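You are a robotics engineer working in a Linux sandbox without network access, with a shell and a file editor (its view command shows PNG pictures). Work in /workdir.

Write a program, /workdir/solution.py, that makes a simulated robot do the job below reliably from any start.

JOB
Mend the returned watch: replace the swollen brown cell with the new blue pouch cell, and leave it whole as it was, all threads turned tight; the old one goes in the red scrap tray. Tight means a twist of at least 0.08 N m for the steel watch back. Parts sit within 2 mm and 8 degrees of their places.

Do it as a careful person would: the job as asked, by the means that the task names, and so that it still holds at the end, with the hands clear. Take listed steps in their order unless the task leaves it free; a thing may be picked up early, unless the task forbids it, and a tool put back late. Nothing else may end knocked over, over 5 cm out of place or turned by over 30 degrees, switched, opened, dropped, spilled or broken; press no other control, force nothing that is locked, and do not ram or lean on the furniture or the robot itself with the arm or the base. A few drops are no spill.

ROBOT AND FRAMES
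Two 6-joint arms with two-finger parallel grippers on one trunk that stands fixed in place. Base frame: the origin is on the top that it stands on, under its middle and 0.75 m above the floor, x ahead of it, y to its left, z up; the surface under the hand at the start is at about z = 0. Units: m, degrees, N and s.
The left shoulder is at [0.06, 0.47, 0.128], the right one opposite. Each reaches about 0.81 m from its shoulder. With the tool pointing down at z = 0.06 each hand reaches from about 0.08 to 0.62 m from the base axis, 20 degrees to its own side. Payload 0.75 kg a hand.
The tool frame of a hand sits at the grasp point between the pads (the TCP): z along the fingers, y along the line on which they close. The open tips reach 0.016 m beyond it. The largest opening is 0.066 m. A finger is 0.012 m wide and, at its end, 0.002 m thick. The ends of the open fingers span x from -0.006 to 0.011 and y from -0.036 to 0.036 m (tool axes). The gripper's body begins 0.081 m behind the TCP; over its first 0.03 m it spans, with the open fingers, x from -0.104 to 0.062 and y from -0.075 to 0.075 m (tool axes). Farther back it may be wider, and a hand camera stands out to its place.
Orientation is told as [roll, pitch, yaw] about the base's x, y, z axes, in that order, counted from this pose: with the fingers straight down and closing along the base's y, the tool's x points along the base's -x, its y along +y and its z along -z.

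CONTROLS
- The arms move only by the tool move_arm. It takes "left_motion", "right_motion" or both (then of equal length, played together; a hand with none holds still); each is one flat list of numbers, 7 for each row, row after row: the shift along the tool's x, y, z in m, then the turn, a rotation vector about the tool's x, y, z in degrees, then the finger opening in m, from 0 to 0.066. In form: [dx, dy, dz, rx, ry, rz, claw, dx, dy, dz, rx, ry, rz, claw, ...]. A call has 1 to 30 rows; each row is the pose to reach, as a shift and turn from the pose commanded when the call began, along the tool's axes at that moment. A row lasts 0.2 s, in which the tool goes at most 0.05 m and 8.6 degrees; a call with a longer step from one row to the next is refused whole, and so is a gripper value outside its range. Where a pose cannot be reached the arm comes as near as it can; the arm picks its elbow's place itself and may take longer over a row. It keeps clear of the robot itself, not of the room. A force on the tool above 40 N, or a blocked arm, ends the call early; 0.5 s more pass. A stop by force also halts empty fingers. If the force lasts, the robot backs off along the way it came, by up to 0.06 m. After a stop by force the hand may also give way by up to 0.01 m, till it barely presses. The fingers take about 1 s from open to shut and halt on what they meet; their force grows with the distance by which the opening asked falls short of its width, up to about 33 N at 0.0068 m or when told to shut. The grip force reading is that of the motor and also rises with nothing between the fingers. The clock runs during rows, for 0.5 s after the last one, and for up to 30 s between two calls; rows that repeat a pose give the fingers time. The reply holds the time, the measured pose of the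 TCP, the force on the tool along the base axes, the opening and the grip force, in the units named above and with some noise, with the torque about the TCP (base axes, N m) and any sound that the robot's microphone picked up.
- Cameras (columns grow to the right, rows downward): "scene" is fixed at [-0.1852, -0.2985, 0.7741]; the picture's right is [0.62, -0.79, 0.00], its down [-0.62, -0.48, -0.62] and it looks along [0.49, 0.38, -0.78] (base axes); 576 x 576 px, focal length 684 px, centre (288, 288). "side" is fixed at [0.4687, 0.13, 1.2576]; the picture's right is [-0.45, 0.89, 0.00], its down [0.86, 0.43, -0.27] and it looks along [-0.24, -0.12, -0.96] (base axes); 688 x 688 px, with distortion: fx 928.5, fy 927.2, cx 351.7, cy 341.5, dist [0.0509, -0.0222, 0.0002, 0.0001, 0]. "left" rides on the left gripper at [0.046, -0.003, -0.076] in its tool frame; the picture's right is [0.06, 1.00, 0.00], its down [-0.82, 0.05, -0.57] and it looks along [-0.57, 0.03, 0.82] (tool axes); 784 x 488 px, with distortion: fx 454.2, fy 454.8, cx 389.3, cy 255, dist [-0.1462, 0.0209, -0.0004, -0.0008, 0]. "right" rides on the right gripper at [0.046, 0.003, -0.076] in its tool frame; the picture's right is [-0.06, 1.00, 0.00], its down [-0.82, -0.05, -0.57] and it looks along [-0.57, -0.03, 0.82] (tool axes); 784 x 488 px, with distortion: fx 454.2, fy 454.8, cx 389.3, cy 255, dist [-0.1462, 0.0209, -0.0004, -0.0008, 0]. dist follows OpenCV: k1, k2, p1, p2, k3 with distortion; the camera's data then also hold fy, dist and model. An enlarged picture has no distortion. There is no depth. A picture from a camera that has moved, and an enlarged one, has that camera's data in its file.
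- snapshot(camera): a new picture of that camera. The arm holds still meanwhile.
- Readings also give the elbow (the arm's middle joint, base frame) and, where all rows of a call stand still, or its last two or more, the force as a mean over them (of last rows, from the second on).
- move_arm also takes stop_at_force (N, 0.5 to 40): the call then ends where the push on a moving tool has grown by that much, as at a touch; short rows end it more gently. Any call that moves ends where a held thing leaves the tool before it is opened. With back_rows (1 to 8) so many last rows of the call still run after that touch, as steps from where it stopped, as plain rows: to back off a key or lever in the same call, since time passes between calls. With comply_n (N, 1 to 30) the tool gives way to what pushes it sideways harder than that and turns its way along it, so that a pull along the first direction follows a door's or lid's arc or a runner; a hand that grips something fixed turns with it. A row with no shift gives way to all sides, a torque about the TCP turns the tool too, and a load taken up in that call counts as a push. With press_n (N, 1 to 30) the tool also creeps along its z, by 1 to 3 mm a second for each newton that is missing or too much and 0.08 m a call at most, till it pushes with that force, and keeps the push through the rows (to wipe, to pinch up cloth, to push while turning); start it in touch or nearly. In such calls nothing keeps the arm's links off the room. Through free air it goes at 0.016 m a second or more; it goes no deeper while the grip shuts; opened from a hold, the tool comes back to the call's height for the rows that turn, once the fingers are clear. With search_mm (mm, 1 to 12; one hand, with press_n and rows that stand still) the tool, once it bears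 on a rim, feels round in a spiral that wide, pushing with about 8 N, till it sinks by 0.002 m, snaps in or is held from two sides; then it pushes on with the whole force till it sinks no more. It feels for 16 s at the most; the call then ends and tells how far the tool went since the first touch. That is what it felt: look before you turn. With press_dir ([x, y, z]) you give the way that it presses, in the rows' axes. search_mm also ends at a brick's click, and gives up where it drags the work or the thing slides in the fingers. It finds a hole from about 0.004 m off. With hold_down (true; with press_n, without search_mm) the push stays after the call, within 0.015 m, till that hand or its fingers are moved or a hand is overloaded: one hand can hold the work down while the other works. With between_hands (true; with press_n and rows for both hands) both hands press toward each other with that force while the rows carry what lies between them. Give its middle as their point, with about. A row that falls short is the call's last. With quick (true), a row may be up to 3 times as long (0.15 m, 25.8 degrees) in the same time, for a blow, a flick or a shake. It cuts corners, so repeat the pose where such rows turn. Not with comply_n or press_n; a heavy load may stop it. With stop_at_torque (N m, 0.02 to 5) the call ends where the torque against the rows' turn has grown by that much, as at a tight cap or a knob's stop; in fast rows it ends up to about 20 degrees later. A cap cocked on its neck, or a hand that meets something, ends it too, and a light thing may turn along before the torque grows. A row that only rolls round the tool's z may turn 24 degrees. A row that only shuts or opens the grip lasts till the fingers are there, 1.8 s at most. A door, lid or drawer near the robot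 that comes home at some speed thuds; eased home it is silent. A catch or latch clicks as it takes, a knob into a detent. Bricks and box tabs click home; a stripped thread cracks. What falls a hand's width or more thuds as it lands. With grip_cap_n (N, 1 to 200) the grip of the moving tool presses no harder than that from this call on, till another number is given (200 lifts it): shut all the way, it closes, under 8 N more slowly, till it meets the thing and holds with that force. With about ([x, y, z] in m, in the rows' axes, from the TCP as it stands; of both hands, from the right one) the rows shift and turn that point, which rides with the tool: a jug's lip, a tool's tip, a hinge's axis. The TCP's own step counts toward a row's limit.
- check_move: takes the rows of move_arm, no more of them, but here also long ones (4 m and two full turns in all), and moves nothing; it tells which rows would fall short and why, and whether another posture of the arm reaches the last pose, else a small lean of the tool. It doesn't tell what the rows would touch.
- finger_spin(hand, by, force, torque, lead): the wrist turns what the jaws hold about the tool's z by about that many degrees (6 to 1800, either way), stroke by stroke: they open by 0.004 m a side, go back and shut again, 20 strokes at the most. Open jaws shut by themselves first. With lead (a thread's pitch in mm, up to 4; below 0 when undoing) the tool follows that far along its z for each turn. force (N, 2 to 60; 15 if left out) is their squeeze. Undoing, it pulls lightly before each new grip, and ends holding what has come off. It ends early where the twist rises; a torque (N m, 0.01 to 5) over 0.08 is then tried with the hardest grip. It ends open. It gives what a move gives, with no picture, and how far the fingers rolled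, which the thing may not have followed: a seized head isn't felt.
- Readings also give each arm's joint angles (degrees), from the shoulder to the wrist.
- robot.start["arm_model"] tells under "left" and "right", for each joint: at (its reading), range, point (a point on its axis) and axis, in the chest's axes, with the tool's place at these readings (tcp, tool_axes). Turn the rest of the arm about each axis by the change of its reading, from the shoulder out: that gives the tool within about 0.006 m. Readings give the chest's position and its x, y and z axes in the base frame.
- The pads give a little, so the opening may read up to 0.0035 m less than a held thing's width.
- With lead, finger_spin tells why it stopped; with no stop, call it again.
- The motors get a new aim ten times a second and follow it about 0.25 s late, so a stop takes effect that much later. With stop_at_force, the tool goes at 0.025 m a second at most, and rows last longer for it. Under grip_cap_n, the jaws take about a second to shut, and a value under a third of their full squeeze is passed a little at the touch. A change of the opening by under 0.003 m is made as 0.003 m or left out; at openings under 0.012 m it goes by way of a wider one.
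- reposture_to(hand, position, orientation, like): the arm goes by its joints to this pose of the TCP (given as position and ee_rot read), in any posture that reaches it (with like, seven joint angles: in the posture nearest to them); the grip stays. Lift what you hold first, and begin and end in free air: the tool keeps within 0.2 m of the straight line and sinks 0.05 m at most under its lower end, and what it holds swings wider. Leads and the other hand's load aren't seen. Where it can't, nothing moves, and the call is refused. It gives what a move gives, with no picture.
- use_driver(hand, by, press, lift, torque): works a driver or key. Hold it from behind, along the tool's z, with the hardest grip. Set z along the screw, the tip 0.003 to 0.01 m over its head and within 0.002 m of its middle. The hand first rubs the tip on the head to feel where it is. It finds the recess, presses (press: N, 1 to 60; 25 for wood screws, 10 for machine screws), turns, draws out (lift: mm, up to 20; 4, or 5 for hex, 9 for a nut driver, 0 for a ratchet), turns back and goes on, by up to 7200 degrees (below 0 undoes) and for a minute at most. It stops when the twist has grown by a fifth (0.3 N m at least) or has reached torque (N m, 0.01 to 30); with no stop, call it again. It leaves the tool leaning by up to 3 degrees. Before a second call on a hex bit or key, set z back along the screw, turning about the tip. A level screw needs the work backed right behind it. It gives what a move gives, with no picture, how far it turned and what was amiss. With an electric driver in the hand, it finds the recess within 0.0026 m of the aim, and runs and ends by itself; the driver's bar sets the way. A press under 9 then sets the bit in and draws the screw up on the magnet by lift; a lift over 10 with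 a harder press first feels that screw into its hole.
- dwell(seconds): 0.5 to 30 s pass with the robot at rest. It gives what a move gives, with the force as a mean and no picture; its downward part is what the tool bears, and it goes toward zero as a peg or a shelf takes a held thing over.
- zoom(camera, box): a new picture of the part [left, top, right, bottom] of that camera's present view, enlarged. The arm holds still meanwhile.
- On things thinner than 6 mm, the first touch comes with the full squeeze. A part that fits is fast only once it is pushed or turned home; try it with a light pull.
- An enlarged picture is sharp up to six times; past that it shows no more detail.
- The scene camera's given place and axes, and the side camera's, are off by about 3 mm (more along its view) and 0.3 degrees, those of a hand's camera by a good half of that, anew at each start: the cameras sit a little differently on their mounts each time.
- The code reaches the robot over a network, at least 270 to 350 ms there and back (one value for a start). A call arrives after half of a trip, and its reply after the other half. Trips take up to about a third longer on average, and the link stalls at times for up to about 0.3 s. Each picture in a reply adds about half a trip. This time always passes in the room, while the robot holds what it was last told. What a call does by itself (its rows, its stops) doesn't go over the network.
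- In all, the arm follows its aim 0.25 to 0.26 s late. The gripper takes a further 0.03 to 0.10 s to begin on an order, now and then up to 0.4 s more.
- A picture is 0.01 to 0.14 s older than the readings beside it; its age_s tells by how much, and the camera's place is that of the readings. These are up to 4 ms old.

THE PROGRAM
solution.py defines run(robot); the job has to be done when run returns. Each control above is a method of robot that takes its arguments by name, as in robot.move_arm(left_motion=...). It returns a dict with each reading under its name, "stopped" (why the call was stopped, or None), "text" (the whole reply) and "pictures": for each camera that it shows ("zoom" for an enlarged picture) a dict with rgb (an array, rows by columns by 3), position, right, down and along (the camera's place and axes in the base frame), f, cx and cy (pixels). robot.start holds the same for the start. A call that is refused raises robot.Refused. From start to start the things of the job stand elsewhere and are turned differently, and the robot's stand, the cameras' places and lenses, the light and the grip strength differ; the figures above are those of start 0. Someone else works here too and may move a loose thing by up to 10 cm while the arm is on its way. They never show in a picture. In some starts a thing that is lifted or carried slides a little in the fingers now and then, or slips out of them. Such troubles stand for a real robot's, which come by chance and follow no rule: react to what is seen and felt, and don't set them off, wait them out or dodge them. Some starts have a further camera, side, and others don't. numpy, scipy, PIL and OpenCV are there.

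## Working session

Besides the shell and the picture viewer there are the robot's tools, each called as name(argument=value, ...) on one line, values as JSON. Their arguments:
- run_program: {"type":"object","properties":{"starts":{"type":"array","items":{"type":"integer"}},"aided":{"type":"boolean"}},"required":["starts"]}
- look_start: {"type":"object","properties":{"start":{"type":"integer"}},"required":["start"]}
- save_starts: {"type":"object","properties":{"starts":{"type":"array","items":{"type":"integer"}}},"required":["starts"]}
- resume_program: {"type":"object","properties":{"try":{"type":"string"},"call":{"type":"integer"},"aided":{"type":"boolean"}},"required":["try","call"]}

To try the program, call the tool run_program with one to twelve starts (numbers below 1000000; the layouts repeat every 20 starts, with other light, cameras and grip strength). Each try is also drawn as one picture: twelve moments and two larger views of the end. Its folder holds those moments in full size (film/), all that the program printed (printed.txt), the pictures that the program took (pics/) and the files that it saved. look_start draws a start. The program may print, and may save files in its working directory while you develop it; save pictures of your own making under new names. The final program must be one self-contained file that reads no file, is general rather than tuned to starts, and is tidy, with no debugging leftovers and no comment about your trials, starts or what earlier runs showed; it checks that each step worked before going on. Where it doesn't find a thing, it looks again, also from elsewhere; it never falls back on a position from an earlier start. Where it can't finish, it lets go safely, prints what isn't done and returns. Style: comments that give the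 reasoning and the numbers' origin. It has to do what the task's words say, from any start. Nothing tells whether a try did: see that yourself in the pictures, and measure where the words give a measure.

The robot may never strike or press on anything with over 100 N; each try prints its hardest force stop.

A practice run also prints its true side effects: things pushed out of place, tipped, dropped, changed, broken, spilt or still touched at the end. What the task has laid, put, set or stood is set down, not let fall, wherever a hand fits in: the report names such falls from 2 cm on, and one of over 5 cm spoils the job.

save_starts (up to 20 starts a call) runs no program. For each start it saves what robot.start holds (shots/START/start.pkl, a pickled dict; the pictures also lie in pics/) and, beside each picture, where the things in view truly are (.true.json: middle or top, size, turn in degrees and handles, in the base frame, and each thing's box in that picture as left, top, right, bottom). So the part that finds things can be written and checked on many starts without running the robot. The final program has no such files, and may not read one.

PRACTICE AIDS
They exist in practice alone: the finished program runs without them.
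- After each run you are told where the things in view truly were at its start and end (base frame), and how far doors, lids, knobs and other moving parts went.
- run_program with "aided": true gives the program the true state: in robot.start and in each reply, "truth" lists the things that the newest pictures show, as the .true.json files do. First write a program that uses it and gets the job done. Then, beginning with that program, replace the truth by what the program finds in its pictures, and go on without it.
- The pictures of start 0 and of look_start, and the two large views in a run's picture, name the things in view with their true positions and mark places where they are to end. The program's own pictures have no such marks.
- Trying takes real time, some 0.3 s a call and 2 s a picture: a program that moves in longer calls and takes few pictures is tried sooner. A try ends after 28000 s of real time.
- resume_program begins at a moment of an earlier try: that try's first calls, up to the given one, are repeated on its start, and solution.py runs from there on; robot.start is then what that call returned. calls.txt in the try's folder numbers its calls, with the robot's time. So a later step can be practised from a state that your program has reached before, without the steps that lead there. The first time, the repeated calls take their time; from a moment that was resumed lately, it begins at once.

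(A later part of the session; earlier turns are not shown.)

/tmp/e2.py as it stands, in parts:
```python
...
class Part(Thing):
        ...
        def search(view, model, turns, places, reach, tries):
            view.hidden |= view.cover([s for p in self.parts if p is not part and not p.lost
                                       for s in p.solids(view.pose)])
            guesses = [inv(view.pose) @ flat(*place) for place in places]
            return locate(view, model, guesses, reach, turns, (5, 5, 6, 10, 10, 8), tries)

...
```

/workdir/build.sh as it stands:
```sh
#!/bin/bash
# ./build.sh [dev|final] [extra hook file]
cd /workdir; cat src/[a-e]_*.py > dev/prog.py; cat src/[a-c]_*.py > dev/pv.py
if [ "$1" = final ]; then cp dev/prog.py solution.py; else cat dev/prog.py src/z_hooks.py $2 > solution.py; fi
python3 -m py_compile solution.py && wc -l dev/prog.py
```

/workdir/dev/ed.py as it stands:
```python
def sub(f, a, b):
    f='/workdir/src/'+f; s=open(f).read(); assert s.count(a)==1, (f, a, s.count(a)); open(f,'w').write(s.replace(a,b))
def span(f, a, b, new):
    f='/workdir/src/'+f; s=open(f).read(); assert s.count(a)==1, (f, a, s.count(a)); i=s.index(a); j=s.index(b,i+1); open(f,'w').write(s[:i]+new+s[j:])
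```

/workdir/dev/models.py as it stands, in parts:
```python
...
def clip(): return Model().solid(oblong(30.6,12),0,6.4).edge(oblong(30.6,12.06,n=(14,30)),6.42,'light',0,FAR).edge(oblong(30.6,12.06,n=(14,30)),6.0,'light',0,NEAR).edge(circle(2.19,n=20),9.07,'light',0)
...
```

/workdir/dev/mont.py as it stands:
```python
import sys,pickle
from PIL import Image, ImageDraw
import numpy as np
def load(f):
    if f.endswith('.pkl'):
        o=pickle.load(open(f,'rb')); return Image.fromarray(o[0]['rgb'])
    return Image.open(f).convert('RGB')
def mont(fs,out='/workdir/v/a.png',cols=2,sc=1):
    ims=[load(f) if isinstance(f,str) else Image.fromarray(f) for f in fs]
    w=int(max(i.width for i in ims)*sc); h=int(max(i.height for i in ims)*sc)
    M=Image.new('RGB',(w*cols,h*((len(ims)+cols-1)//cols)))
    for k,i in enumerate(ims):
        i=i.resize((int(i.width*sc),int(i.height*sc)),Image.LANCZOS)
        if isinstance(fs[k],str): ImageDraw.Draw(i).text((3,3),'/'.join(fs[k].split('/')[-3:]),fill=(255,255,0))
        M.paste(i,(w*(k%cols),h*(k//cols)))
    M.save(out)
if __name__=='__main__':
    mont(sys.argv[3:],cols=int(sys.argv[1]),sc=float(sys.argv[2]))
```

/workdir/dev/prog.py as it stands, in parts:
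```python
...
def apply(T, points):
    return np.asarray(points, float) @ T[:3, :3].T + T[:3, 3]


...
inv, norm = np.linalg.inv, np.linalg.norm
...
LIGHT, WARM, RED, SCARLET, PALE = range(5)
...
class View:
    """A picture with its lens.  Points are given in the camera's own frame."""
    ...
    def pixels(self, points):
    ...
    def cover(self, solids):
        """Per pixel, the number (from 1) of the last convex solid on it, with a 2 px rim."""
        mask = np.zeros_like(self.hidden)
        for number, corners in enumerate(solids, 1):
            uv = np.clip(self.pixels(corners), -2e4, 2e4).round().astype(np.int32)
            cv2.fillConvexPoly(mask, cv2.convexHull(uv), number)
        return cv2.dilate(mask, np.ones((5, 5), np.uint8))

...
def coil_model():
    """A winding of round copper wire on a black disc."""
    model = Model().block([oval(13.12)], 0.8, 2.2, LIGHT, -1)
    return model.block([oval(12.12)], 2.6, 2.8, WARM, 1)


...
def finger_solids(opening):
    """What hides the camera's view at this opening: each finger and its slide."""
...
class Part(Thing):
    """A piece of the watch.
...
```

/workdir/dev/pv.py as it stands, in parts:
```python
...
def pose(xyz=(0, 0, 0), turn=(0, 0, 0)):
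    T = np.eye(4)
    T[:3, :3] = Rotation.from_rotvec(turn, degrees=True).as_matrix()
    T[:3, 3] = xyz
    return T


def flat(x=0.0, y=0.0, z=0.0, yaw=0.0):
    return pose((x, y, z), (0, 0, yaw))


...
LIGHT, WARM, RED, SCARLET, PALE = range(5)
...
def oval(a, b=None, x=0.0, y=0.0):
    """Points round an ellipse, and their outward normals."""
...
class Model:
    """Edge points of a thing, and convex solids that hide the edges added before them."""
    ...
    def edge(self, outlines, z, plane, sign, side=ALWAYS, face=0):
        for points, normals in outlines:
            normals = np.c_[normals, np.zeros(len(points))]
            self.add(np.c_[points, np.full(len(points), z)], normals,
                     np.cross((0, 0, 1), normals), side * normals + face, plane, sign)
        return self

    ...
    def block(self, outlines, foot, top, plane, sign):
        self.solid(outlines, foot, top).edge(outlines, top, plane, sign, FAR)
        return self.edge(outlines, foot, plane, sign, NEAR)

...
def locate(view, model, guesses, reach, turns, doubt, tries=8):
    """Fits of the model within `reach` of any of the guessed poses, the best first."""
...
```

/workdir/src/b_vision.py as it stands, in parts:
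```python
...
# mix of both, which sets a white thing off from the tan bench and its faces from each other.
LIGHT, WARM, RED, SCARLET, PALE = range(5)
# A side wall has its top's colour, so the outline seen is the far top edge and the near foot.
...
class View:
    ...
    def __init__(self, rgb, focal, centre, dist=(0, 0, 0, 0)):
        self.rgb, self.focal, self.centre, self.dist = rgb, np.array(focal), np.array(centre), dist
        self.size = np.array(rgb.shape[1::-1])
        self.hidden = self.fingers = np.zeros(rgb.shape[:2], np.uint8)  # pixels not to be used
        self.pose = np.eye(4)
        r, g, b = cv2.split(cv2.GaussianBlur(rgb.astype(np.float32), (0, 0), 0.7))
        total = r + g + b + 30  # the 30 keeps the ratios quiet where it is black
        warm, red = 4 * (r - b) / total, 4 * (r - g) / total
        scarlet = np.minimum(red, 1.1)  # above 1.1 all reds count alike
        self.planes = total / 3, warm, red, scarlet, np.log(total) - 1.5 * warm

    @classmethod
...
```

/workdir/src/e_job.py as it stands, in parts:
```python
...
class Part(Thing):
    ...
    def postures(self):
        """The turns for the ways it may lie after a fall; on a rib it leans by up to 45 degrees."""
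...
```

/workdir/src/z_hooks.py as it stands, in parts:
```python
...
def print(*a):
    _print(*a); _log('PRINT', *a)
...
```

```bash
cd /workdir && sed -n 412,424p runs/036_start802/log.txt | cut -c1-200; P=runs/036_start802; Q=runs/036_start814; python3 dev/mont.py 3 0.62 $P/o109.jpg $P/o110.jpg $P/o113.jpg $P/o114.jpg $P/o115.jpg $P/o116.jpg $Q/o059.jpg $Q/o060.jpg $Q/o061.jpg
```

```text
 832.9 SHIFT coil real 1002
 840.2   move r [188.  56. 106.] err [0.69 1.54 0.94] F [-2.2, -6.4, 1.2] sag [0.07 0.09 0.04] [ 0.02  0.01 -0.06]
 842.2   move r [188.  52.  59.] err [-0.11 -2.66 -0.6 ] F [1.3, 2.5, 4.4] sag [ 0.07  0.3  -0.17] [ 0.02  0.01 -0.06]
 845.9   grip (np.float64(36.228680953178255),) w 36.0 f 0.1
 845.9    fit pic113 watch r10 share 0.89 n143 weak 0.74 off [-1.11  3.25  2.35  0.16  0.22 -0.57] next 0.00 0.0s
 849.8   go 2 err [ 0.1   0.44 -0.24  0.11 -0.13 -0.05] tipz 19.7 F [0.9, -0.4, 0.2]
 849.8    fit pic114 watch r5 share 0.94 n133 weak 0.92 off [-0.29  0.42 -0.1   0.16 -0.13 -0.24] next 0.00 0.0s
 849.8    fit pic114 coil r7 share 0.70 n70 weak 0.36 off [ -5.62  -6.97  -0.08 -18.6   16.7  -60.76] next 0.68 0.0s
 849.8   look coil in site [-12.2   12.71   3.07] [-24.03  -1.31  28.  ] 
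 874.6   go 12 err [ 2.93  2.2   8.34  1.02 -0.49 -0.11] tipz 20.2 F [7.2, 6.4, 20.5]
 874.6    fit pic115 watch r5 share 0.90 n151 weak 0.27 off [-0.14  0.11  0.46  0.1   0.05 -0.1 ] next 0.00 0.0s
 874.6    fit pic115 coil r7 share 0.65 n64 weak 0.50 off [  0.01   1.87  -0.03 -18.63  17.43 -60.92] next 0.00 0.0s
 874.6 PRINT put back the coil: the coil is not where it should be
```

View /workdir/v/a.png

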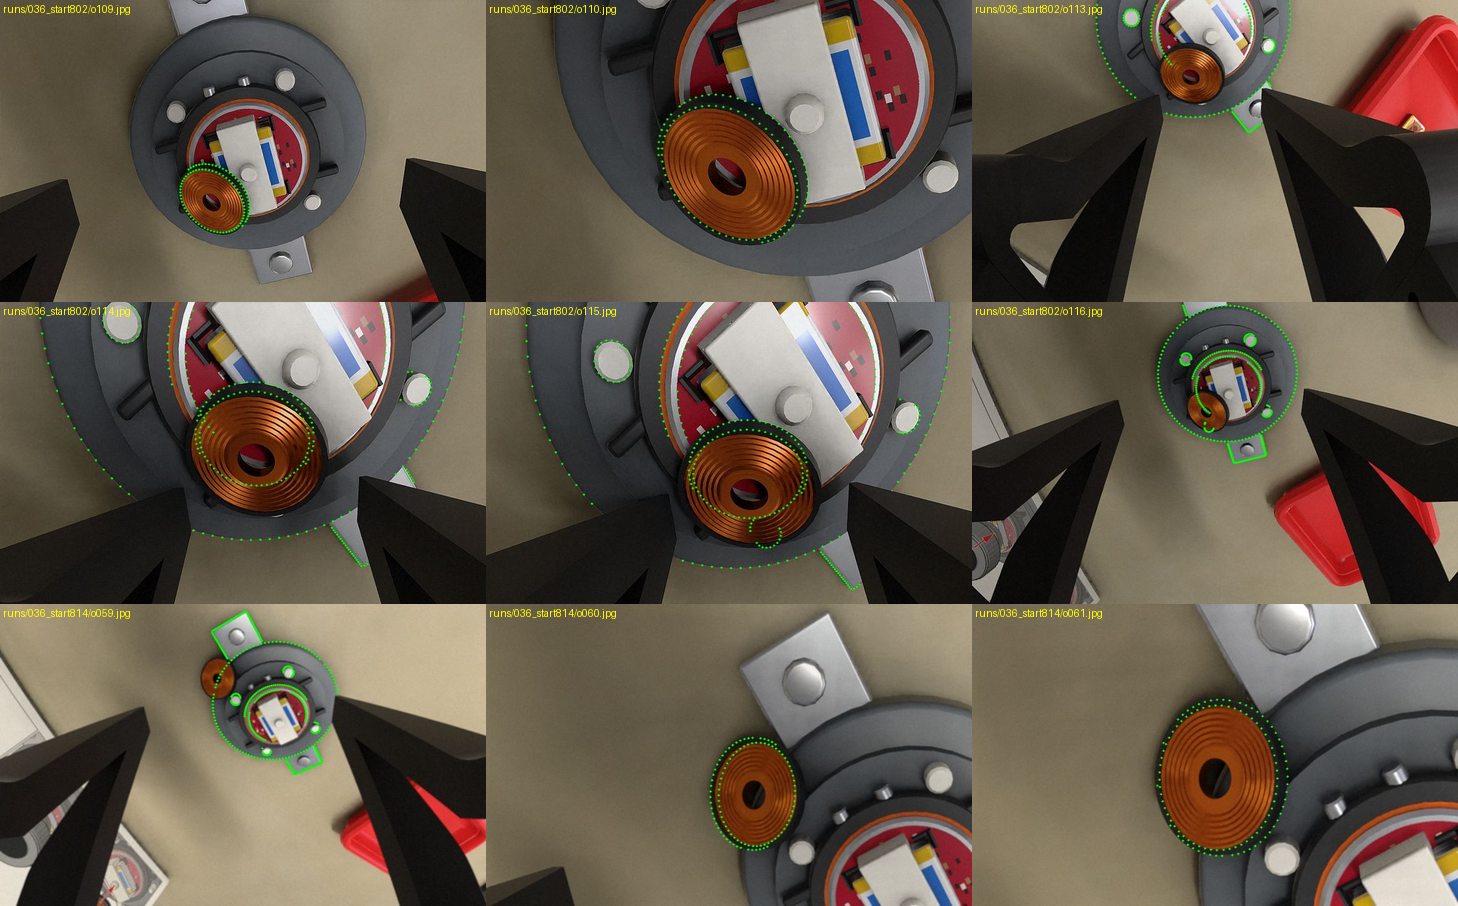

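```bash
cd /workdir && python3 - <<'E'
import re
L=open('runs/036_start802/log.txt').read().splitlines()
for i,l in enumerate(L):
    m=re.search(r'move (.) \[([^\]]*)\] err \[([^\]]*)\] F \[([^\]]*)\]',l)
    if m:
        p=[float(x) for x in m[2].split()]; F=[float(x) for x in m[4].split(',')]
        if p[0]>215 and abs(p[1])<300 or max(abs(F[0]),abs(F[1]))>9: print(i+1,l[:110])
    elif 'SHOVE' in l or 'heard' in l and 'click' not in l or 'FIND_' in l: print(i+1,l[:140])
E
python3 dev/mont.py 4 0.62 $(ls runs/036_start802/film/*.png | head -12); ls runs/036_start802/film
```

```text
2    5.0   move l [240. 250. 263.] err [-0.3 -0.9  1.1] F [7.0, -8.1, 5.0] sag [-0.09  0.25 -0.25] [-0.   -0.09 
7   20.4   move r [241. -44. 212.] err [ 1.3  0.2 -0.3] F [8.7, 18.2, 6.0] sag [ 0.02 -0.08 -0.21] [ 0.    0.03 
9   21.8   move r [241. -43. 218.] err [0.1  1.2  1.42] F [-5.4, -11.8, -5.8] sag [ 0.02 -0.08 -0.07] [ 0.    0.
12   37.4 FIND_SITE left scrap tray real 25
15   51.7   move l [ 88. 200. 216.] err [ 0.41 -1.18  0.69] F [-0.6, 9.6, -5.4] sag [ 0.01  0.05 -0.04] [ 0.01 -0
21   74.1 FIND_SITE right parts rest real 58
24   86.5   move r [ 148. -191.  216.] err [ 0.72 -0.75 -0.29] F [-2.6, -9.1, -4.2] sag [-0.09 -0.14  0.46] [-0.0
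31   90.3 FIND_SITE right watch real 80
34  101.5   move r [163.   1. 135.] err [ 1.17 -3.43 -0.66] F [-2.1, -12.6, -3.0] sag [0.06 0.16 0.03] [-0.01  0.
37  108.6   move r [165.  35. 134.] err [ 0.07  0.35 -0.5 ] F [-2.7, -17.6, -4.0] sag [-0.08  0.03 -0.03] [-0.01 
79  209.5   move r [ 149. -150.   61.] err [-0.7  -0.11  0.39] F [3.2, 11.0, -1.4] sag [-0.18 -0.07  0.39] [ 0.  
93  229.3   move r [165.  38.  59.] err [-0.08  1.28 -1.38] F [-3.2, -16.5, -1.3] sag [-0.02 -0.13  0.21] [ 0.01 
108  263.9   move r [ 192. -106.   62.] err [1.56 0.73 1.94] F [4.7, 12.7, -2.1] sag [ 0.12 -0.04  0.29] [ 0.02  0
122  285.4   move r [167.  35.  59.] err [-0.36  0.03 -0.84] F [-3.5, -15.9, -1.0] sag [-0.05  0.05 -0.12] [ 0.02 
135  310.0    TEXT heard: pop
155  367.7   move l [166.  32. 215.] err [0.36 1.13 0.09] F [-4.4, 18.1, -8.8] sag [ 0.    0.23 -0.35] [ 0.01 -0.1
171  400.9 SHOVE scrap tray 99 [167.44 248.77   0.  ] [  0.    -0.   -74.77]
173  410.9   move l [167. 246.  62.] err [-0.53  0.52  1.76] F [3.0, -11.1, -2.0] sag [-0.31 -0.08  0.18] [ 0.01 -
177  410.9 FIND_SITE left scrap tray real 484
182  427.1   move l [ 90. 176.  60.] err [-0.29 -2.54  0.26] F [-0.1, 9.3, -1.2] sag [-0.23 -0.11  0.35] [ 0.01 -0
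187  429.5   move l [102. 168.  61.] err [ 1.13 -1.35  0.88] F [-2.2, 10.6, -2.0] sag [-0.26 -0.18  0.54] [ 0.02 -
201  476.4   move r [149. -88. 215.] err [-0.86 -0.49  0.4 ] F [-2.0, -12.1, -5.9] sag [0.11 0.07 0.2 ] [ 0.01  0.
218  510.4   move r [174.  36.  58.] err [-1.38  0.82 -1.88] F [-2.2, -16.1, -0.5] sag [-0.01  0.12 -0.13] [ 0.02 
238  536.2 SHOVE clip 55 [ 166.1  -205.72    6.91] [ -0.48   0.5  -14.37]
241  547.5   move r [ 167. -201.   59.] err [-0.25  2.02 -1.09] F [3.1, 10.2, -0.7] sag [-0.23  0.06  0.07] [ 0.02
249  552.5 FIND_PART clip real 645
261  577.9   move r [ 145. -253.  106.] err [-0.11  1.85  0.19] F [2.2, 11.1, -1.3] sag [-0.21 -0.05  0.32] [ 0.03
266  586.7   move r [ 271. -127.  108.] err [2.69 0.41 2.65] F [-5.7, -5.1, 3.5] sag [0.07 0.11 0.21] [ 0.03  0.01
267  588.7   move r [ 267. -124.   66.] err [-0.81  3.41  6.64] F [-4.5, -0.7, 13.5] sag [-0.11  0.35  0.33] [ 0.0
271  588.7 FIND_PART clip real 692
273  593.8   move r [ 268. -125.  102.] err [ 0.5  -1.4  -3.03] F [0.4, 1.7, -8.9] sag [-0.11  0.24  0.28] [ 0.02 
274  597.5   move r [ 254. -147.  103.] err [-0.35 -1.33 -2.6 ] F [-4.5, -9.6, -1.4] sag [0.01 0.11 0.04] [ 0.02  
281  607.7   move r [ 254. -205.  106.] err [ 1.4  -0.39  0.26] F [6.3, 10.0, -0.7] sag [0.14 0.03 0.16] [ 0.02  0
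288  620.0   move r [255. -87. 106.] err [-0.88 -0.74 -0.2 ] F [-5.3, -12.0, -2.8] sag [ 0.08 -0.01  0.13] [ 0.02 
293  632.2   move r [ 251. -281.  106.] err [1.65 0.88 0.37] F [7.6, 8.9, -2.2] sag [-0.07 -0.14  0.3 ] [ 0.02  0.
299  648.4   move r [258.  -7. 106.] err [ 0.42 -0.14 -0.58] F [-5.4, -14.7, -3.1] sag [ 0.15 -0.05  0.14] [ 0.02 
305  660.3   move r [ 170. -148.  108.] err [0.5  0.12 2.24] F [5.4, 10.5, 0.9] sag [0.04 0.19 0.12] [ 0.02  0.02 
312  670.5   move r [ 168. -208.  107.] err [-0.1  -0.31  0.41] F [3.2, 10.0, -2.9] sag [0.   0.23 0.12] [ 0.03  0
326  683.8 FIND_PART clip real 819
330  693.0   move r [ 111. -212.  105.] err [ 2.03 -1.79 -0.63] F [2.7, 10.9, -0.9] sag [0.34 0.28 0.01] [ 0.03  0
335  697.8   move r [ 111. -186.  105.] err [-0.94  0.15 -0.79] F [-0.9, -9.4, -3.3] sag [ 0.3   0.25 -0.02] [ 0.0
352  727.3   move r [169.  35.  60.] err [-0.12  1.07  0.22] F [-3.8, -15.9, -1.7] sag [ 0.19  0.06 -0.16] [ 0.03 
374  775.9    TEXT heard: snap
399  820.1   move r [169.  42.  60.] err [-0.44 -0.47  0.28] F [-3.4, -16.5, -1.3] sag [ 0.04  0.25 -0.28] [ 0.02 
402  825.8 FIND_PART coil real 987
405  832.9   move r [163.  17. 106.] err [ 0.18  0.59 -0.42] F [4.8, 18.9, 1.0] sag [ 0.06  0.14 -0.12] [ 0.02  0.
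425  874.6 FIND_PART coil real 1038
429  884.9   move r [170.  22.  92.] err [ -5.    -2.54 -13.83] F [3.9, 15.2, -0.2] sag [0.35 1.2  0.13] [ 0.04  0
438  895.7   move r [171. -36.  97.] err [-2.83 -1.21 -9.42] F [2.6, 15.2, -0.3] sag [ 0.23  0.79 -0.08] [ 0.04  0
448  934.4   move l [174. 129. 215.] err [ 1.53 -1.4  -1.08] F [-3.6, 10.9, -6.8] sag [-0.23  0.08 -0.04] [ 0.   -
458  974.5   move r [ 173. -116.  214.] err [ 0.05 -1.25 -1.01] F [-2.1, -10.7, -5.6] sag [ 0.33  0.23 -0.39] [ 0.
478 1037.4   move l [321. 468. 216.] err [-2.1  -1.8   0.27] F [-9.9, -0.7, -5.5] sag [ 0.07  0.24 -0.08] [-0.01 -
482 1042.9   move r [ 323. -470.  217.] err [0.1  0.   0.55] F [10.8, -1.8, 4.7] sag [ 0.17  0.08 -0.06] [ 0.04  0
484 1057.3   move l [ 86. 131. 219.] err [-1.64 -1.34  0.81] F [-0.1, 10.0, -6.4] sag [-0.19 -0.06  0.22] [-0.01 -
491 1082.4   move l [322. 471. 216.] err [-0.5  1.  -0.3] F [-9.4, -0.4, -4.9] sag [-0.23  0.26  0.24] [-0.02 -0.0
493 1098.7   move r [  87. -115.  217.] err [-1.52  0.7  -0.67] F [-0.5, -10.4, -6.1] sag [ 0.1  -0.03  0.09] [ 0.
505 1142.2   move l [ 65. 185. 216.] err [-1.25 -0.68 -1.09] F [0.5, 9.8, -5.4] sag [-0.25  0.13 -0.05] [-0.02 -0.
513 1154.3   move l [ 70. 186. 136.] err [ 0.8  -0.2  -0.54] F [0.8, -11.5, 2.0] sag [0.01 0.02 0.08] [-0.02 -0.06
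00_0s.png
01_44s.png
02_74s.png
03_118s.png
04_192s.png
05_300s.png
06_418s.png
07_545s.png
08_673s.png
09_831s.png
10_970s.png
11_1154s.png
```

View /workdir/v/a.png

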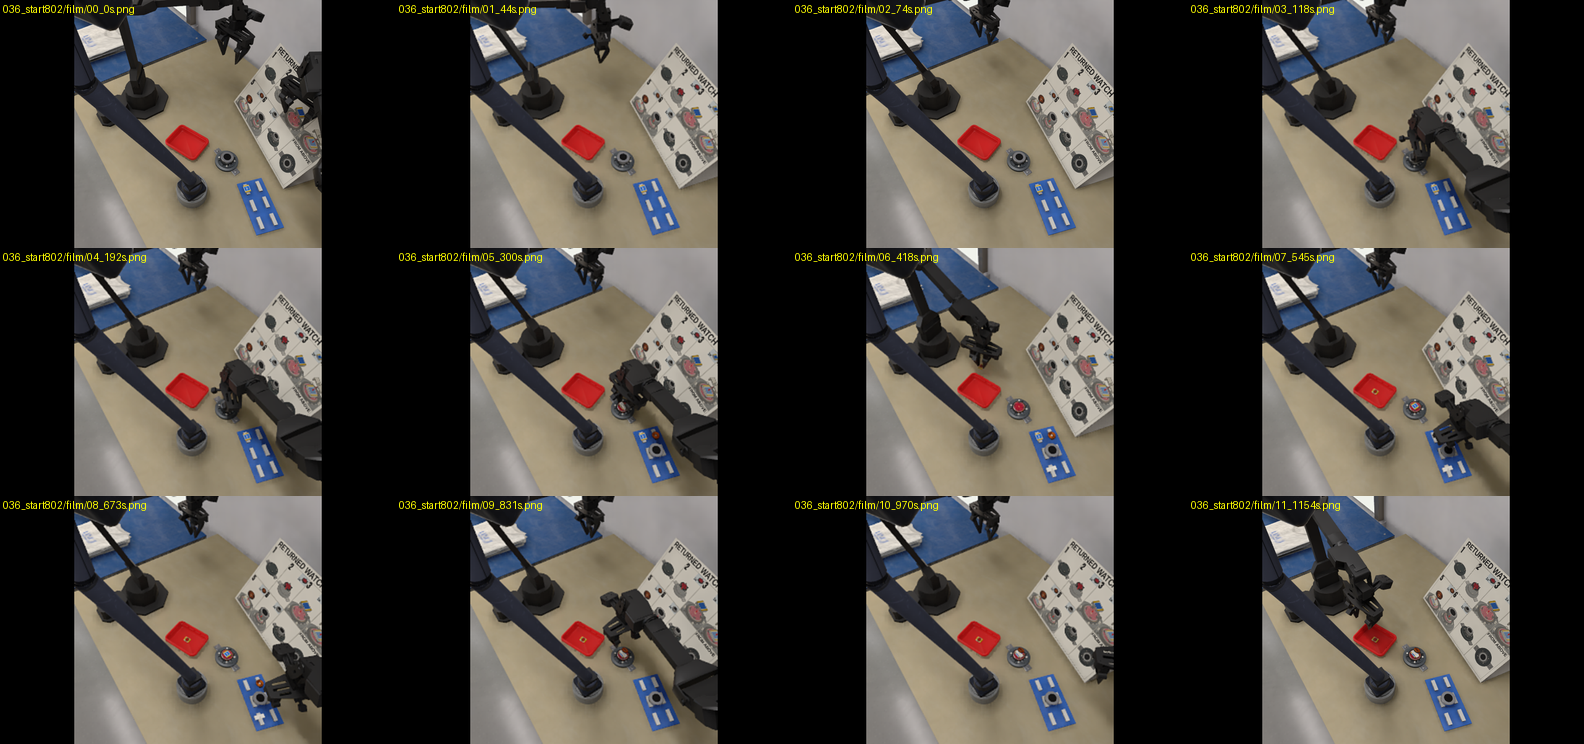

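```bash
cd /workdir && sed -n 238,345p runs/036_start802/log.txt | grep -v "  grip\|  move" | cut -c1-135
```

```text
 536.2 SHOVE clip 55 [ 166.1  -205.72    6.91] [ -0.48   0.5  -14.37]
 536.2 TAKE clip real 629
 549.9    fit pic50 parts rest r10 share 0.86 n284 weak 0.00 off [-0.41  0.57 -1.47  0.33  0.32  0.01] next 0.00 0.0s
 552.5   go 1 err [ 0.51  0.41 -0.08  0.02  0.18  0.31] tipz 23.8 F [-0.8, 2.2, 5.6]
 552.5    fit pic51 parts rest r5 share 0.90 n153 weak 0.36 off [-0.02  0.27 -0.02 -0.14  0.   -0.12] next 0.00 0.0s
 552.5    fit pic51 clip r7 share 0.26 n27 weak 0.00 off [ -0.62   3.58  -0.11  -0.62   0.23 -20.07] next 0.19 0.1s
 552.5 PRINT put back the clip: the clip is not where it should be
 552.5 PRESS_CLIP real 645
 552.5 FIND_PART clip real 645
 566.4    fit pic52 parts rest r10 share 0.96 n248 weak 0.68 off [ 1.19 -1.21 -0.05 -0.17 -0.16  0.48] next 0.00 0.0s
 566.4    fit pic53 clip r14 share 0.77 n85 weak 0.11 off [-12.06   4.36  -1.8   35.57  -4.61 158.17] next 0.73 0.8s
 566.4    fit pic54 clip r14 share 0.86 n118 weak 1.00 off [-13.68  13.3   -0.01   8.14  -0.01  -1.98] next 0.85 0.8s
 566.4    fit pic55 clip r5 share 0.89 n118 weak 1.00 off [-5.19  3.5  -0.01  8.17  0.   -1.96] next 0.89 0.8s
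 566.4    fit pic56 clip r30 share 0.55 n121 weak 0.00 off [ -6.94  -5.92   1.31 -34.52   5.27  63.34] next 0.54 1.0s
 566.4    fit pic57 clip r30 share 0.55 n119 weak 0.00 off [-24.79  -2.16   0.6  -28.78  10.19  65.24] next 0.54 1.0s
 577.9    fit pic58 parts rest r10 share 1.00 n175 weak 1.00 off [-0.25 -0.32  0.34 -0.    0.2   0.03] next 0.00 0.0s
 577.9    fit pic59 clip r14 share 0.82 n127 weak 0.10 off [  1.24   1.83   5.01 -77.03 -96.25  24.15] next 0.92 0.8s
 577.9    fit pic60 clip r5 share 0.89 n117 weak 0.55 off [ -2.32  -2.6    5.   -82.75 -92.54  27.6 ] next 0.89 0.7s
 577.9 SHIFT clip real 682
 588.7    fit pic61 clip r22 share 0.33 n54 weak 0.08 off [  22.64  -20.16    9.85  114.08 -128.24  -52.01] next 0.28 0.1s
 588.7 PRINT put back the clip: the clip is not where it should be
 588.7 PRESS_CLIP real 692
 588.7 FIND_PART clip real 692
 597.5    fit pic62 parts rest r10 share 0.92 n143 weak 0.64 off [-1.66  2.85 -1.08  0.06 -0.14  0.12] next 0.00 0.0s
 597.5    fit pic63 clip r30 share 0.59 n132 weak 0.00 off [ 24.18 -31.89   1.38 -29.65   7.85  72.4 ] next 0.59 1.0s
 597.5    fit pic64 clip r5 share 0.80 n181 weak 0.58 off [   0.84   -0.12    2.96 -105.3   -59.99   62.78] next 0.60 0.8s
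 597.5    fit pic65 clip r30 share 0.61 n136 weak 0.00 off [ 31.11 -24.3    0.88 -27.94   5.81  72.98] next 0.59 1.0s
 597.5    fit pic66 clip r5 share 0.68 n153 weak 0.00 off [   0.32    3.67    2.04 -103.23  -58.62   62.99] next 0.65 0.7s
 607.7    fit pic67 parts rest r10 share 0.99 n146 weak 0.96 off [-0.62  0.28 -0.36  0.16  0.25 -0.18] next 0.00 0.0s
 607.7    fit pic68 clip r30 share 0.68 n152 weak 0.08 off [27.78  7.53  0.78 12.43 22.23 19.4 ] next 0.69 1.0s
 607.7    fit pic69 clip r5 share 0.60 n135 weak 0.00 off [  -7.17    1.      6.75 -131.65 -111.55  -40.4 ] next 0.59 0.8s
 607.7    fit pic70 clip r30 share 0.77 n157 weak 0.09 off [ 29.59  26.36  -0.86 -13.25  -7.62  76.89] next 0.68 1.0s
 607.7    fit pic71 clip r5 share 0.65 n146 weak 0.00 off [  -1.47   -1.8     6.96 -130.95 -111.25  -41.14] next 0.64 0.7s
 620.0    fit pic72 parts rest r10 share 1.00 n48 weak 1.00 off [ 1.18 -0.47  0.43 -0.02  0.02  0.24] next 0.00 0.0s
 620.0    fit pic73 clip r30 share 0.56 n127 weak 0.00 off [ 22.17 -26.17   6.11 119.65  89.61  -8.22] next 0.56 1.0s
 620.0    fit pic74 clip r30 share 0.58 n132 weak 0.00 off [ 27.91 -25.29   7.04 130.24 112.39  43.63] next 0.58 1.0s
 632.2    fit pic75 parts rest r10 share 0.90 n105 weak 0.00 off [-1.33  1.76 -0.88 -0.01  0.16 -0.23] next 0.00 0.0s
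 632.2    fit pic76 clip r14 share 0.46 n101 weak 0.00 off [ -0.89   0.43   5.88  44.81 143.27   1.69] next 0.45 0.9s
 632.2    fit pic77 clip r30 share 0.06 n14 weak 0.00 off [   1.2   -26.22    6.6  -133.39 -120.37   -0.86] next 0.05 1.0s
 632.2    fit pic78 clip r30 share 0.02 n5 weak 0.00 off [  6.14 -30.72  -0.17 -23.19  15.18 118.24] next 0.01 1.1s
 648.4    fit pic79 watch r10 share 0.78 n166 weak 0.00 off [ 1.42 -0.32  2.31 -0.46  0.14  0.18] next 0.00 0.0s
 648.4    fit pic79 watch r20 share 0.79 n169 weak 0.00 off [ 0.94 -0.86  1.39 -0.82  0.26  0.08] next 0.78 0.2s
 648.4    fit pic80 clip r30 share 0.27 n61 weak 0.00 off [ 30.25 -32.9    1.59 -21.63  80.14 134.66] next 0.25 1.0s
 648.4    fit pic81 clip r30 share 0.07 n16 weak 0.00 off [ 27.47 -28.65   5.85 129.19 102.52  52.1 ] next 0.05 1.0s
 660.3    fit pic82 parts rest r10 share 0.99 n270 weak 0.89 off [ 1.83 -2.16  2.4   0.34 -0.45  0.02] next 0.00 0.0s
 660.3    fit pic83 clip r14 share 0.72 n160 weak 0.00 off [ -1.6   -1.81   0.31 -39.13 -16.95 159.01] next 0.69 0.8s
 660.3    fit pic84 clip r5 share 0.70 n156 weak 0.00 off [ -0.58  -0.25   2.68 -39.17 -10.74 158.05] next 0.68 0.8s
 660.3    fit pic85 clip r30 share 0.53 n117 weak 0.25 off [-16.47 -21.55   7.99 140.19  85.8  -24.21] next 0.45 1.0s
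 660.3    fit pic86 clip r30 share 0.62 n141 weak 0.00 off [ -25.3   -19.2     8.65  -46.58 -156.25   41.64] next 0.57 1.0s
 670.5    fit pic87 parts rest r10 share 0.91 n368 weak 0.18 off [-0.48 -0.01 -0.36  0.44  0.05 -0.05] next 0.00 0.0s
 670.5    fit pic88 clip r14 share 0.94 n203 weak 0.75 off [-13.11   5.11  -0.22   0.69  -5.3  159.84] next 0.89 0.8s
 670.5    fit pic89 clip r5 share 0.88 n191 weak 0.55 off [  0.09   0.15   0.38  -0.04  -6.31 159.61] next 0.88 0.7s
 670.5 SHIFT clip real 807
 681.3    fit pic90 parts rest r10 share 0.92 n317 weak 0.00 off [ 1.24 -0.53  0.08 -0.08 -0.26 -0.31] next 0.00 0.0s
 683.8   go 1 err [ 0.42  0.17 -0.3  -0.11  0.02 -0.13] tipz 16.8 F [0.0, 1.0, 5.3]
 683.8    fit pic91 parts rest r5 share 1.00 n178 weak 1.00 off [-0.28  0.57 -0.17  0.24  0.06 -0.15] next 0.00 0.0s
 683.8    fit pic91 clip r7 share 0.75 n76 weak 0.00 off [  2.49   1.05  -2.83  16.86  -2.43 -19.64] next 0.00 0.0s
 683.8 PRINT put back the clip: the clip is not where it should be
 683.8 PRESS_CLIP real 819
 683.8 FIND_PART clip real 819
 693.0    fit pic92 parts rest r10 share 0.96 n448 weak 0.64 off [ 0.33 -2.55 -0.5  -0.23 -0.27  0.46] next 0.00 0.0s
 693.0    fit pic93 clip r14 share 0.90 n193 weak 0.50 off [-12.77   5.93   1.56   8.18 -35.1  159.04] next 0.98 0.7s
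 693.0    fit pic94 clip r5 share 0.97 n175 weak 0.80 off [ -0.1   -0.03  -0.23   1.17   1.93 160.73] next 0.85 0.6s
 693.0 TAKE clip real 832
 703.5    fit pic95 parts rest r10 share 0.92 n311 weak 0.00 off [ 0.52  1.63  0.33 -0.14  0.15 -0.31] next 0.00 0.0s
 707.5   go 2 err [0.02 0.48 0.44 0.37 0.04 0.32] tipz 24.9 F [-0.2, 3.7, 1.9]
 707.5    fit pic96 parts rest r5 share 1.00 n185 weak 1.00 off [-0.59  0.45 -0.08  0.34  0.14 -0.09] next 0.00 0.0s
 707.5    fit pic96 clip r7 share 0.93 n95 weak 0.75 off [  0.03   0.39  -0.63  -0.7    0.6  -19.69] next 0.00 0.0s
 707.5   look clip in site [ 49.99 -22.11   6.82] [-0.99 -0.26 90.4 ] 
 710.0   go 1 err [-0.72  0.15  0.01 -0.31 -0.01 -0.28] tipz 15.8 F [0.7, 0.4, 6.1]
 710.0    fit pic97 parts rest r5 share 1.00 n182 weak 1.00 off [ 0.21  0.18 -0.14  0.09  0.03 -0.04] next 0.00 0.0s
 710.0    fit pic97 clip r7 share 0.89 n91 weak 0.55 off [  0.01   0.06   0.    -0.32   0.66 -19.68] next 0.00 0.0s
```

```bash
cd /workdir/dev && for r in 806 808; do grep -A60 "DROP coil" ../runs/036_start$r/log.txt | grep "coil r" | cut -c1-110 | head -9; done; cat > s3.py <<'E'
import json, sys, pickle, re, glob, numpy as np, cv2
from PIL import Image
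from prog import *
from mont import mont
np.set_printoptions(precision=1, suppress=True)
coil=Part('coil', coil_model(), coil_model(), 0, seat=27.9, catch=2.6, tips=-0.7, yaws=(180, 0), spare=10, force=8)
def ld(run,n):
    d=pickle.load(open('../runs/%s/v%03d.pkl'%(run,n),'rb'))
    v=View(cv2.imdecode(d['jpg'],1),d['focal'],d['centre'],d['dist']); v.pose=d['pose']
    v.hidden=v.cover([apply(inv(d['mount']),s) for s in finger_solids(d['opening'])])
    v.planes=v.planes+(np.clip(v.planes[WARM],-9,1.3),)
    return v,d
cases=[]
for run,ns,off in (('036_start802',(109,110,111,112,114,115,118,119),(14,8,23.5)),('036_start814',(60,61,65,66,68,69,93),(22,-36,7.5))):
    for n in ns:
        v,d=ld(run,n); cases.append((run[9:]+':%d'%n,v,d['things']['watch'][:3,3]+off))
if __name__=='__main__':
    ims=[]
    for name,v,p in cases:
        u=v.pixels(apply(inv(v.pose),p)); r=int(20*v.focal[0]/apply(inv(v.pose),p)[2])
        def crop(im): return cv2.resize(cv2.getRectSubPix(im,(2*r,2*r),tuple(u)),(250,250))
        if name in ('802:110','802:114','814:61','814:69'):
            ims+=[crop(v.rgb)]+[crop(np.uint8(np.dstack([np.clip(pl,0,255)]*3))) for pl in (v.planes[WARM]*70+50,v.planes[RED]*100+50,v.planes[5]*110+50,(v.planes[PALE]+1)*35)]
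            print(name,np.percentile(cv2.getRectSubPix(v.planes[WARM],(r//2,r//2),tuple(u+(0,r*0.3))),(2,10,50,90)))
    mont(ims,cols=5,sc=1.1)
E
python3 s3.py
```

```text
 633.0 FIND_PART coil real 772
 640.6    fit pic65 coil r14 share 0.93 n96 weak 0.77 off [-2.63  1.55 -1.24  8.73 19.83 29.64] next 0.93 0.4s
 640.6    fit pic66 coil r5 share 0.89 n95 weak 0.73 off [-0.84 -0.05  0.53 13.98 16.87 60.73] next 0.88 0.4s
 640.6 SHIFT coil real 784
 651.4    fit pic67 coil r22 share 1.00 n98 weak 1.00 off [  -1.25   -0.19    0.08  -19.58   16.5  -117.  ] ne
 658.0    fit pic68 coil r22 share 1.00 n96 weak 1.00 off [  -0.29    0.25    0.32  -19.79   16.52 -116.96] ne
 660.7    fit pic69 coil r22 share 0.98 n95 weak 0.93 off [  -0.09    0.05    0.13  -19.81   16.62 -116.96] ne
 668.4 SET_DOWN right coil real 812
 697.2 FIND_PART coil real 858
 959.0 FIND_PART coil real 1124
 966.4    fit pic99 coil r14 share 0.30 n29 weak 0.03 off [-13.34  -3.26   0.8  -30.22 -37.56 111.67] next 0.2
 966.4    fit pic100 coil r14 share 0.33 n25 weak 0.04 off [ -4.13  11.34  -0.03 -18.65 -20.4   88.67] next 0.
 966.4    fit pic101 coil r30 share 0.95 n96 weak 0.71 off [  0.52 -16.18  -0.99  36.83  -2.44  -0.42] next 0.
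 966.4    fit pic102 coil r5 share 0.92 n115 weak 0.64 off [  0.17  -0.31   0.62 -13.14   1.24 149.53] next 0.
 966.4 TAKE coil real 1138
 982.1    fit pic104 coil r7 share 0.81 n88 weak 0.38 off [ -0.01  -0.04   0.63   9.09 -12.9  -89.48] next 0.0
 989.9    fit pic105 coil r7 share 0.76 n78 weak 0.32 off [  0.14   0.22  -0.17  15.51 -15.86 -88.58] next 0.0
1002.9 FIND_PART coil real 1166
802:110 [0.1 1.3 2.  2.1]
802:114 [0.1 0.8 1.9 2.1]
814:61 [0.1 1.6 2.1 2.3]
814:69 [0.1 1.5 2.  2.2]
```

View /workdir/v/a.png

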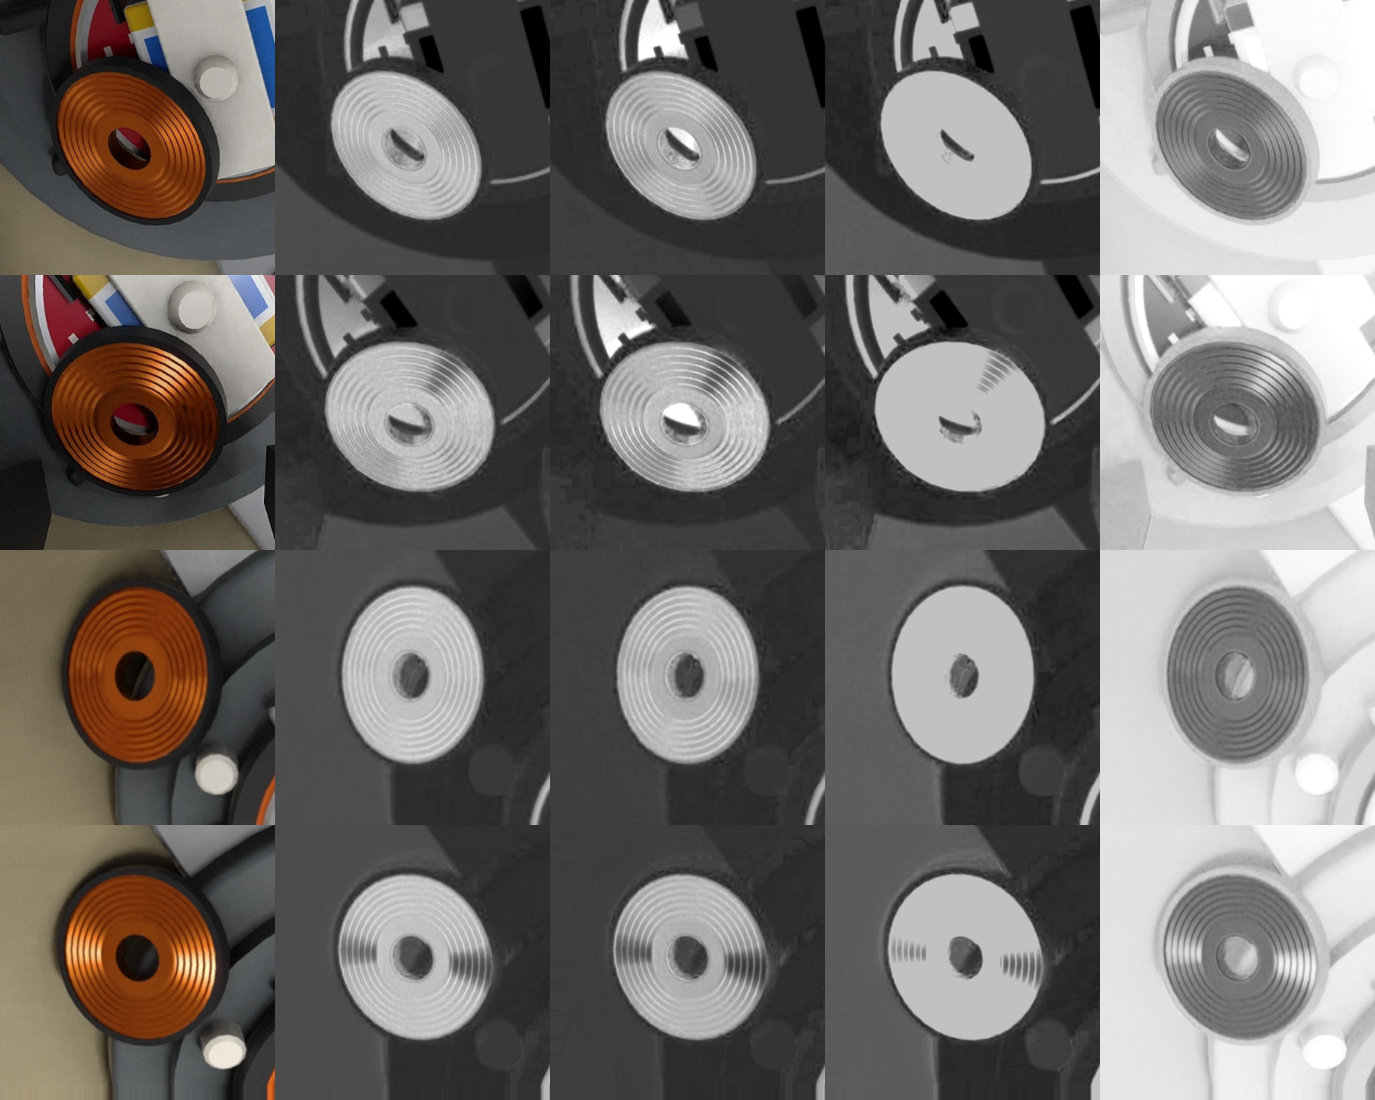

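```bash
cd /workdir/dev && cat > s4.py <<'E'
from s3 import *
def mk(plane,r=12.12,hole=None):
    m=Model().block([oval(13.12)], 0.8, 2.2, LIGHT, -1).block([oval(r)], 2.6, 2.8, plane, 1)
    return m if hole is None else m.edge([oval(hole)],2.8,LIGHT,-1)
models=[('now',coil_model()),('scar',mk(SCARLET)),('cop',mk(5)),('cop.2',mk(5,12.22)),('cop+h',mk(5,12.22,2.9))]
for name,v,p in cases:
    out=[]
    for mn,m in models:
        f=locate(v,m,[inv(v.pose)@flat(*p)],10,coil.postures(),(5,5,6,10,10,8),30)[0]
        T=v.pose@f.X
        out.append('%s %.2f n%3d %4.0f%4.0f z%3.0f'%(mn,f.share,f.count,*np.degrees(np.arcsin(T[:2,2])),T[2,3]-p[2]))
    print('%-8s'%name,' | '.join(out))
E
python3 s4.py
```

```text
Traceback (most recent call last):
  File "/workdir/dev/s4.py", line 9, in <module>
    f=locate(v,m,[inv(v.pose)@flat(*p)],10,coil.postures(),(5,5,6,10,10,8),30)[0]
      ~~~~~~^^^^^^^^^^^^^^^^^^^^^^^^^^^^^^^^^^^^^^^^^^^^^^^^^^^^^^^^^^^^^^^^^^
  File "/workdir/dev/prog.py", line 350, in locate
    scored = [hit for X in guesses for hit in sweep(view, model, X, reach, turns, grain / scale)]
                                              ~~~~~^^^^^^^^^^^^^^^^^^^^^^^^^^^^^^^^^^^^^^^^^^^^^
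  File "/workdir/dev/prog.py", line 337, in sweep
    total += answer(plane, sign, way)[v:v + 2 * span + 1, u:u + 2 * span + 1]
             ~~~~~~^^^^^^^^^^^^^^^^^^
  File "/workdir/dev/prog.py", line 327, in answer
    fall = slopes(plane) @ -np.float32([np.cos(way), np.sin(way)])
           ~~~~~~^^^^^^^
  File "/workdir/dev/prog.py", line 320, in slopes
    values = np.log(top.planes[plane]) if plane == LIGHT else top.planes[plane]
                                                              ~~~~~~~~~~^^^^^^^
IndexError: tuple index out of range
```

```bash
cd /workdir/dev && cat > p1.py <<'E'
from ed import *
f='b_vision.py'
sub(f,"LIGHT, WARM, RED, SCARLET, PALE = range(5)","LIGHT, WARM, RED, SCARLET, PALE, COPPER = range(6)")
sub(f,"""        self.planes = total / 3, warm, red, scarlet, np.log(total) - 1.5 * warm
""","""        copper = np.minimum(warm, 1.3)  # and above 1.3 a coil's turns and the gaps between them
        self.planes = total / 3, warm, red, scarlet, np.log(total) - 1.5 * warm, copper
""")
E
python3 p1.py && cd .. && ./build.sh dev dev/x_move.py && cd dev && sed -i '/v.planes=v.planes+/d' s3.py && python3 s4.py
```

```text
1606 dev/prog.py
802:109  now 0.92 n 85   26   0 z  2 | scar 0.92 n 85   25  -0 z  1 | cop 0.91 n 84   26   0 z  2 | cop.2 0.95 n 86   26   1 z  1 | cop+h 0.89 n 99   26   1 z  1
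802:110  now 0.87 n 91   25   0 z  0 | scar 0.82 n 88   26   1 z  0 | cop 0.85 n 88   26   1 z  0 | cop.2 0.75 n 77   26   1 z -1 | cop+h 0.70 n 86   25  -0 z -0
802:111  now 0.92 n 85   25   0 z  1 | scar 0.92 n 84   25  -0 z  1 | cop 0.89 n 83   26   1 z  2 | cop.2 0.95 n 86   26   0 z  1 | cop+h 0.86 n 96   26   1 z  1
802:112  now 0.70 n 75   26   1 z  0 | scar 0.71 n 75   26   1 z  0 | cop 0.72 n 76   26   1 z  0 | cop.2 0.74 n 78   25  -0 z -1 | cop+h 0.67 n 85   25  -0 z -1
802:114  now 0.90 n 92   26  -0 z  0 | scar 0.92 n 93   26  -0 z  0 | cop 0.91 n 93   26  -0 z  0 | cop.2 0.90 n 90   26  -0 z -0 | cop+h 0.79 n 96   25  -1 z -0
802:115  now 0.92 n 94   26  -0 z  1 | scar 0.93 n 95   26  -0 z  1 | cop 0.93 n 94   26  -0 z  1 | cop.2 0.84 n 84   26  -0 z -0 | cop+h 0.75 n 89   25  -2 z -0
802:118  now 0.92 n 86   26   0 z  2 | scar 0.92 n 84   25   0 z  2 | cop 0.92 n 86   26   1 z  2 | cop.2 0.96 n 88   26   1 z  1 | cop+h 0.88 n 98   26   1 z  1
802:119  now 0.80 n 85   25  -0 z  1 | scar 0.80 n 86   25  -0 z  1 | cop 0.85 n 89   25   0 z  1 | cop.2 0.78 n 81   25  -0 z -0 | cop+h 0.69 n 86   25  -0 z -0
814:60   now 0.90 n 90   14 -32 z  0 | scar 0.92 n 94   14 -32 z  1 | cop 0.91 n 94   14 -32 z  1 | cop.2 0.93 n 92   14 -32 z  0 | cop+h 0.87 n104   14 -32 z  0
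814:61   now 0.86 n 93   14 -33 z -0 | scar 0.86 n 93   14 -33 z  0 | cop 0.87 n 93   14 -33 z  0 | cop.2 0.87 n 91   14 -32 z -1 | cop+h 0.81 n101   13 -32 z -1
814:65   now 0.88 n 85  -40  15 z -3 | scar 0.92 n 91   13 -31 z  1 | cop 0.92 n 90   13 -32 z  1 | cop.2 0.93 n 88   13 -32 z  1 | cop+h 0.91 n104   13 -32 z  1
814:66   now 0.85 n 94   14 -33 z -0 | scar 0.86 n 92   14 -32 z  0 | cop 0.87 n 92   14 -32 z  0 | cop.2 0.86 n 89   14 -32 z -1 | cop+h 0.79 n 98   13 -32 z -1
814:68   now 0.78 n 87   13 -32 z -1 | scar 0.70 n 81   13 -28 z  2 | cop 0.79 n 86   14 -32 z  0 | cop.2 0.80 n 86   14 -32 z -1 | cop+h 0.72 n 92   14 -32 z -1
814:69   now 0.77 n 95   12 -32 z -1 | scar 0.65 n 81   10 -36 z  0 | cop 0.75 n 92   14 -32 z -0 | cop.2 0.71 n 83   11 -35 z -1 | cop+h 0.66 n 91   13 -34 z -1
814:93   now 0.76 n 77   14 -31 z -0 | scar 0.77 n 79   14 -31 z  0 | cop 0.75 n 77   14 -32 z  1 | cop.2 0.75 n 75   14 -32 z -1 | cop+h 0.68 n 82   14 -32 z -1
```

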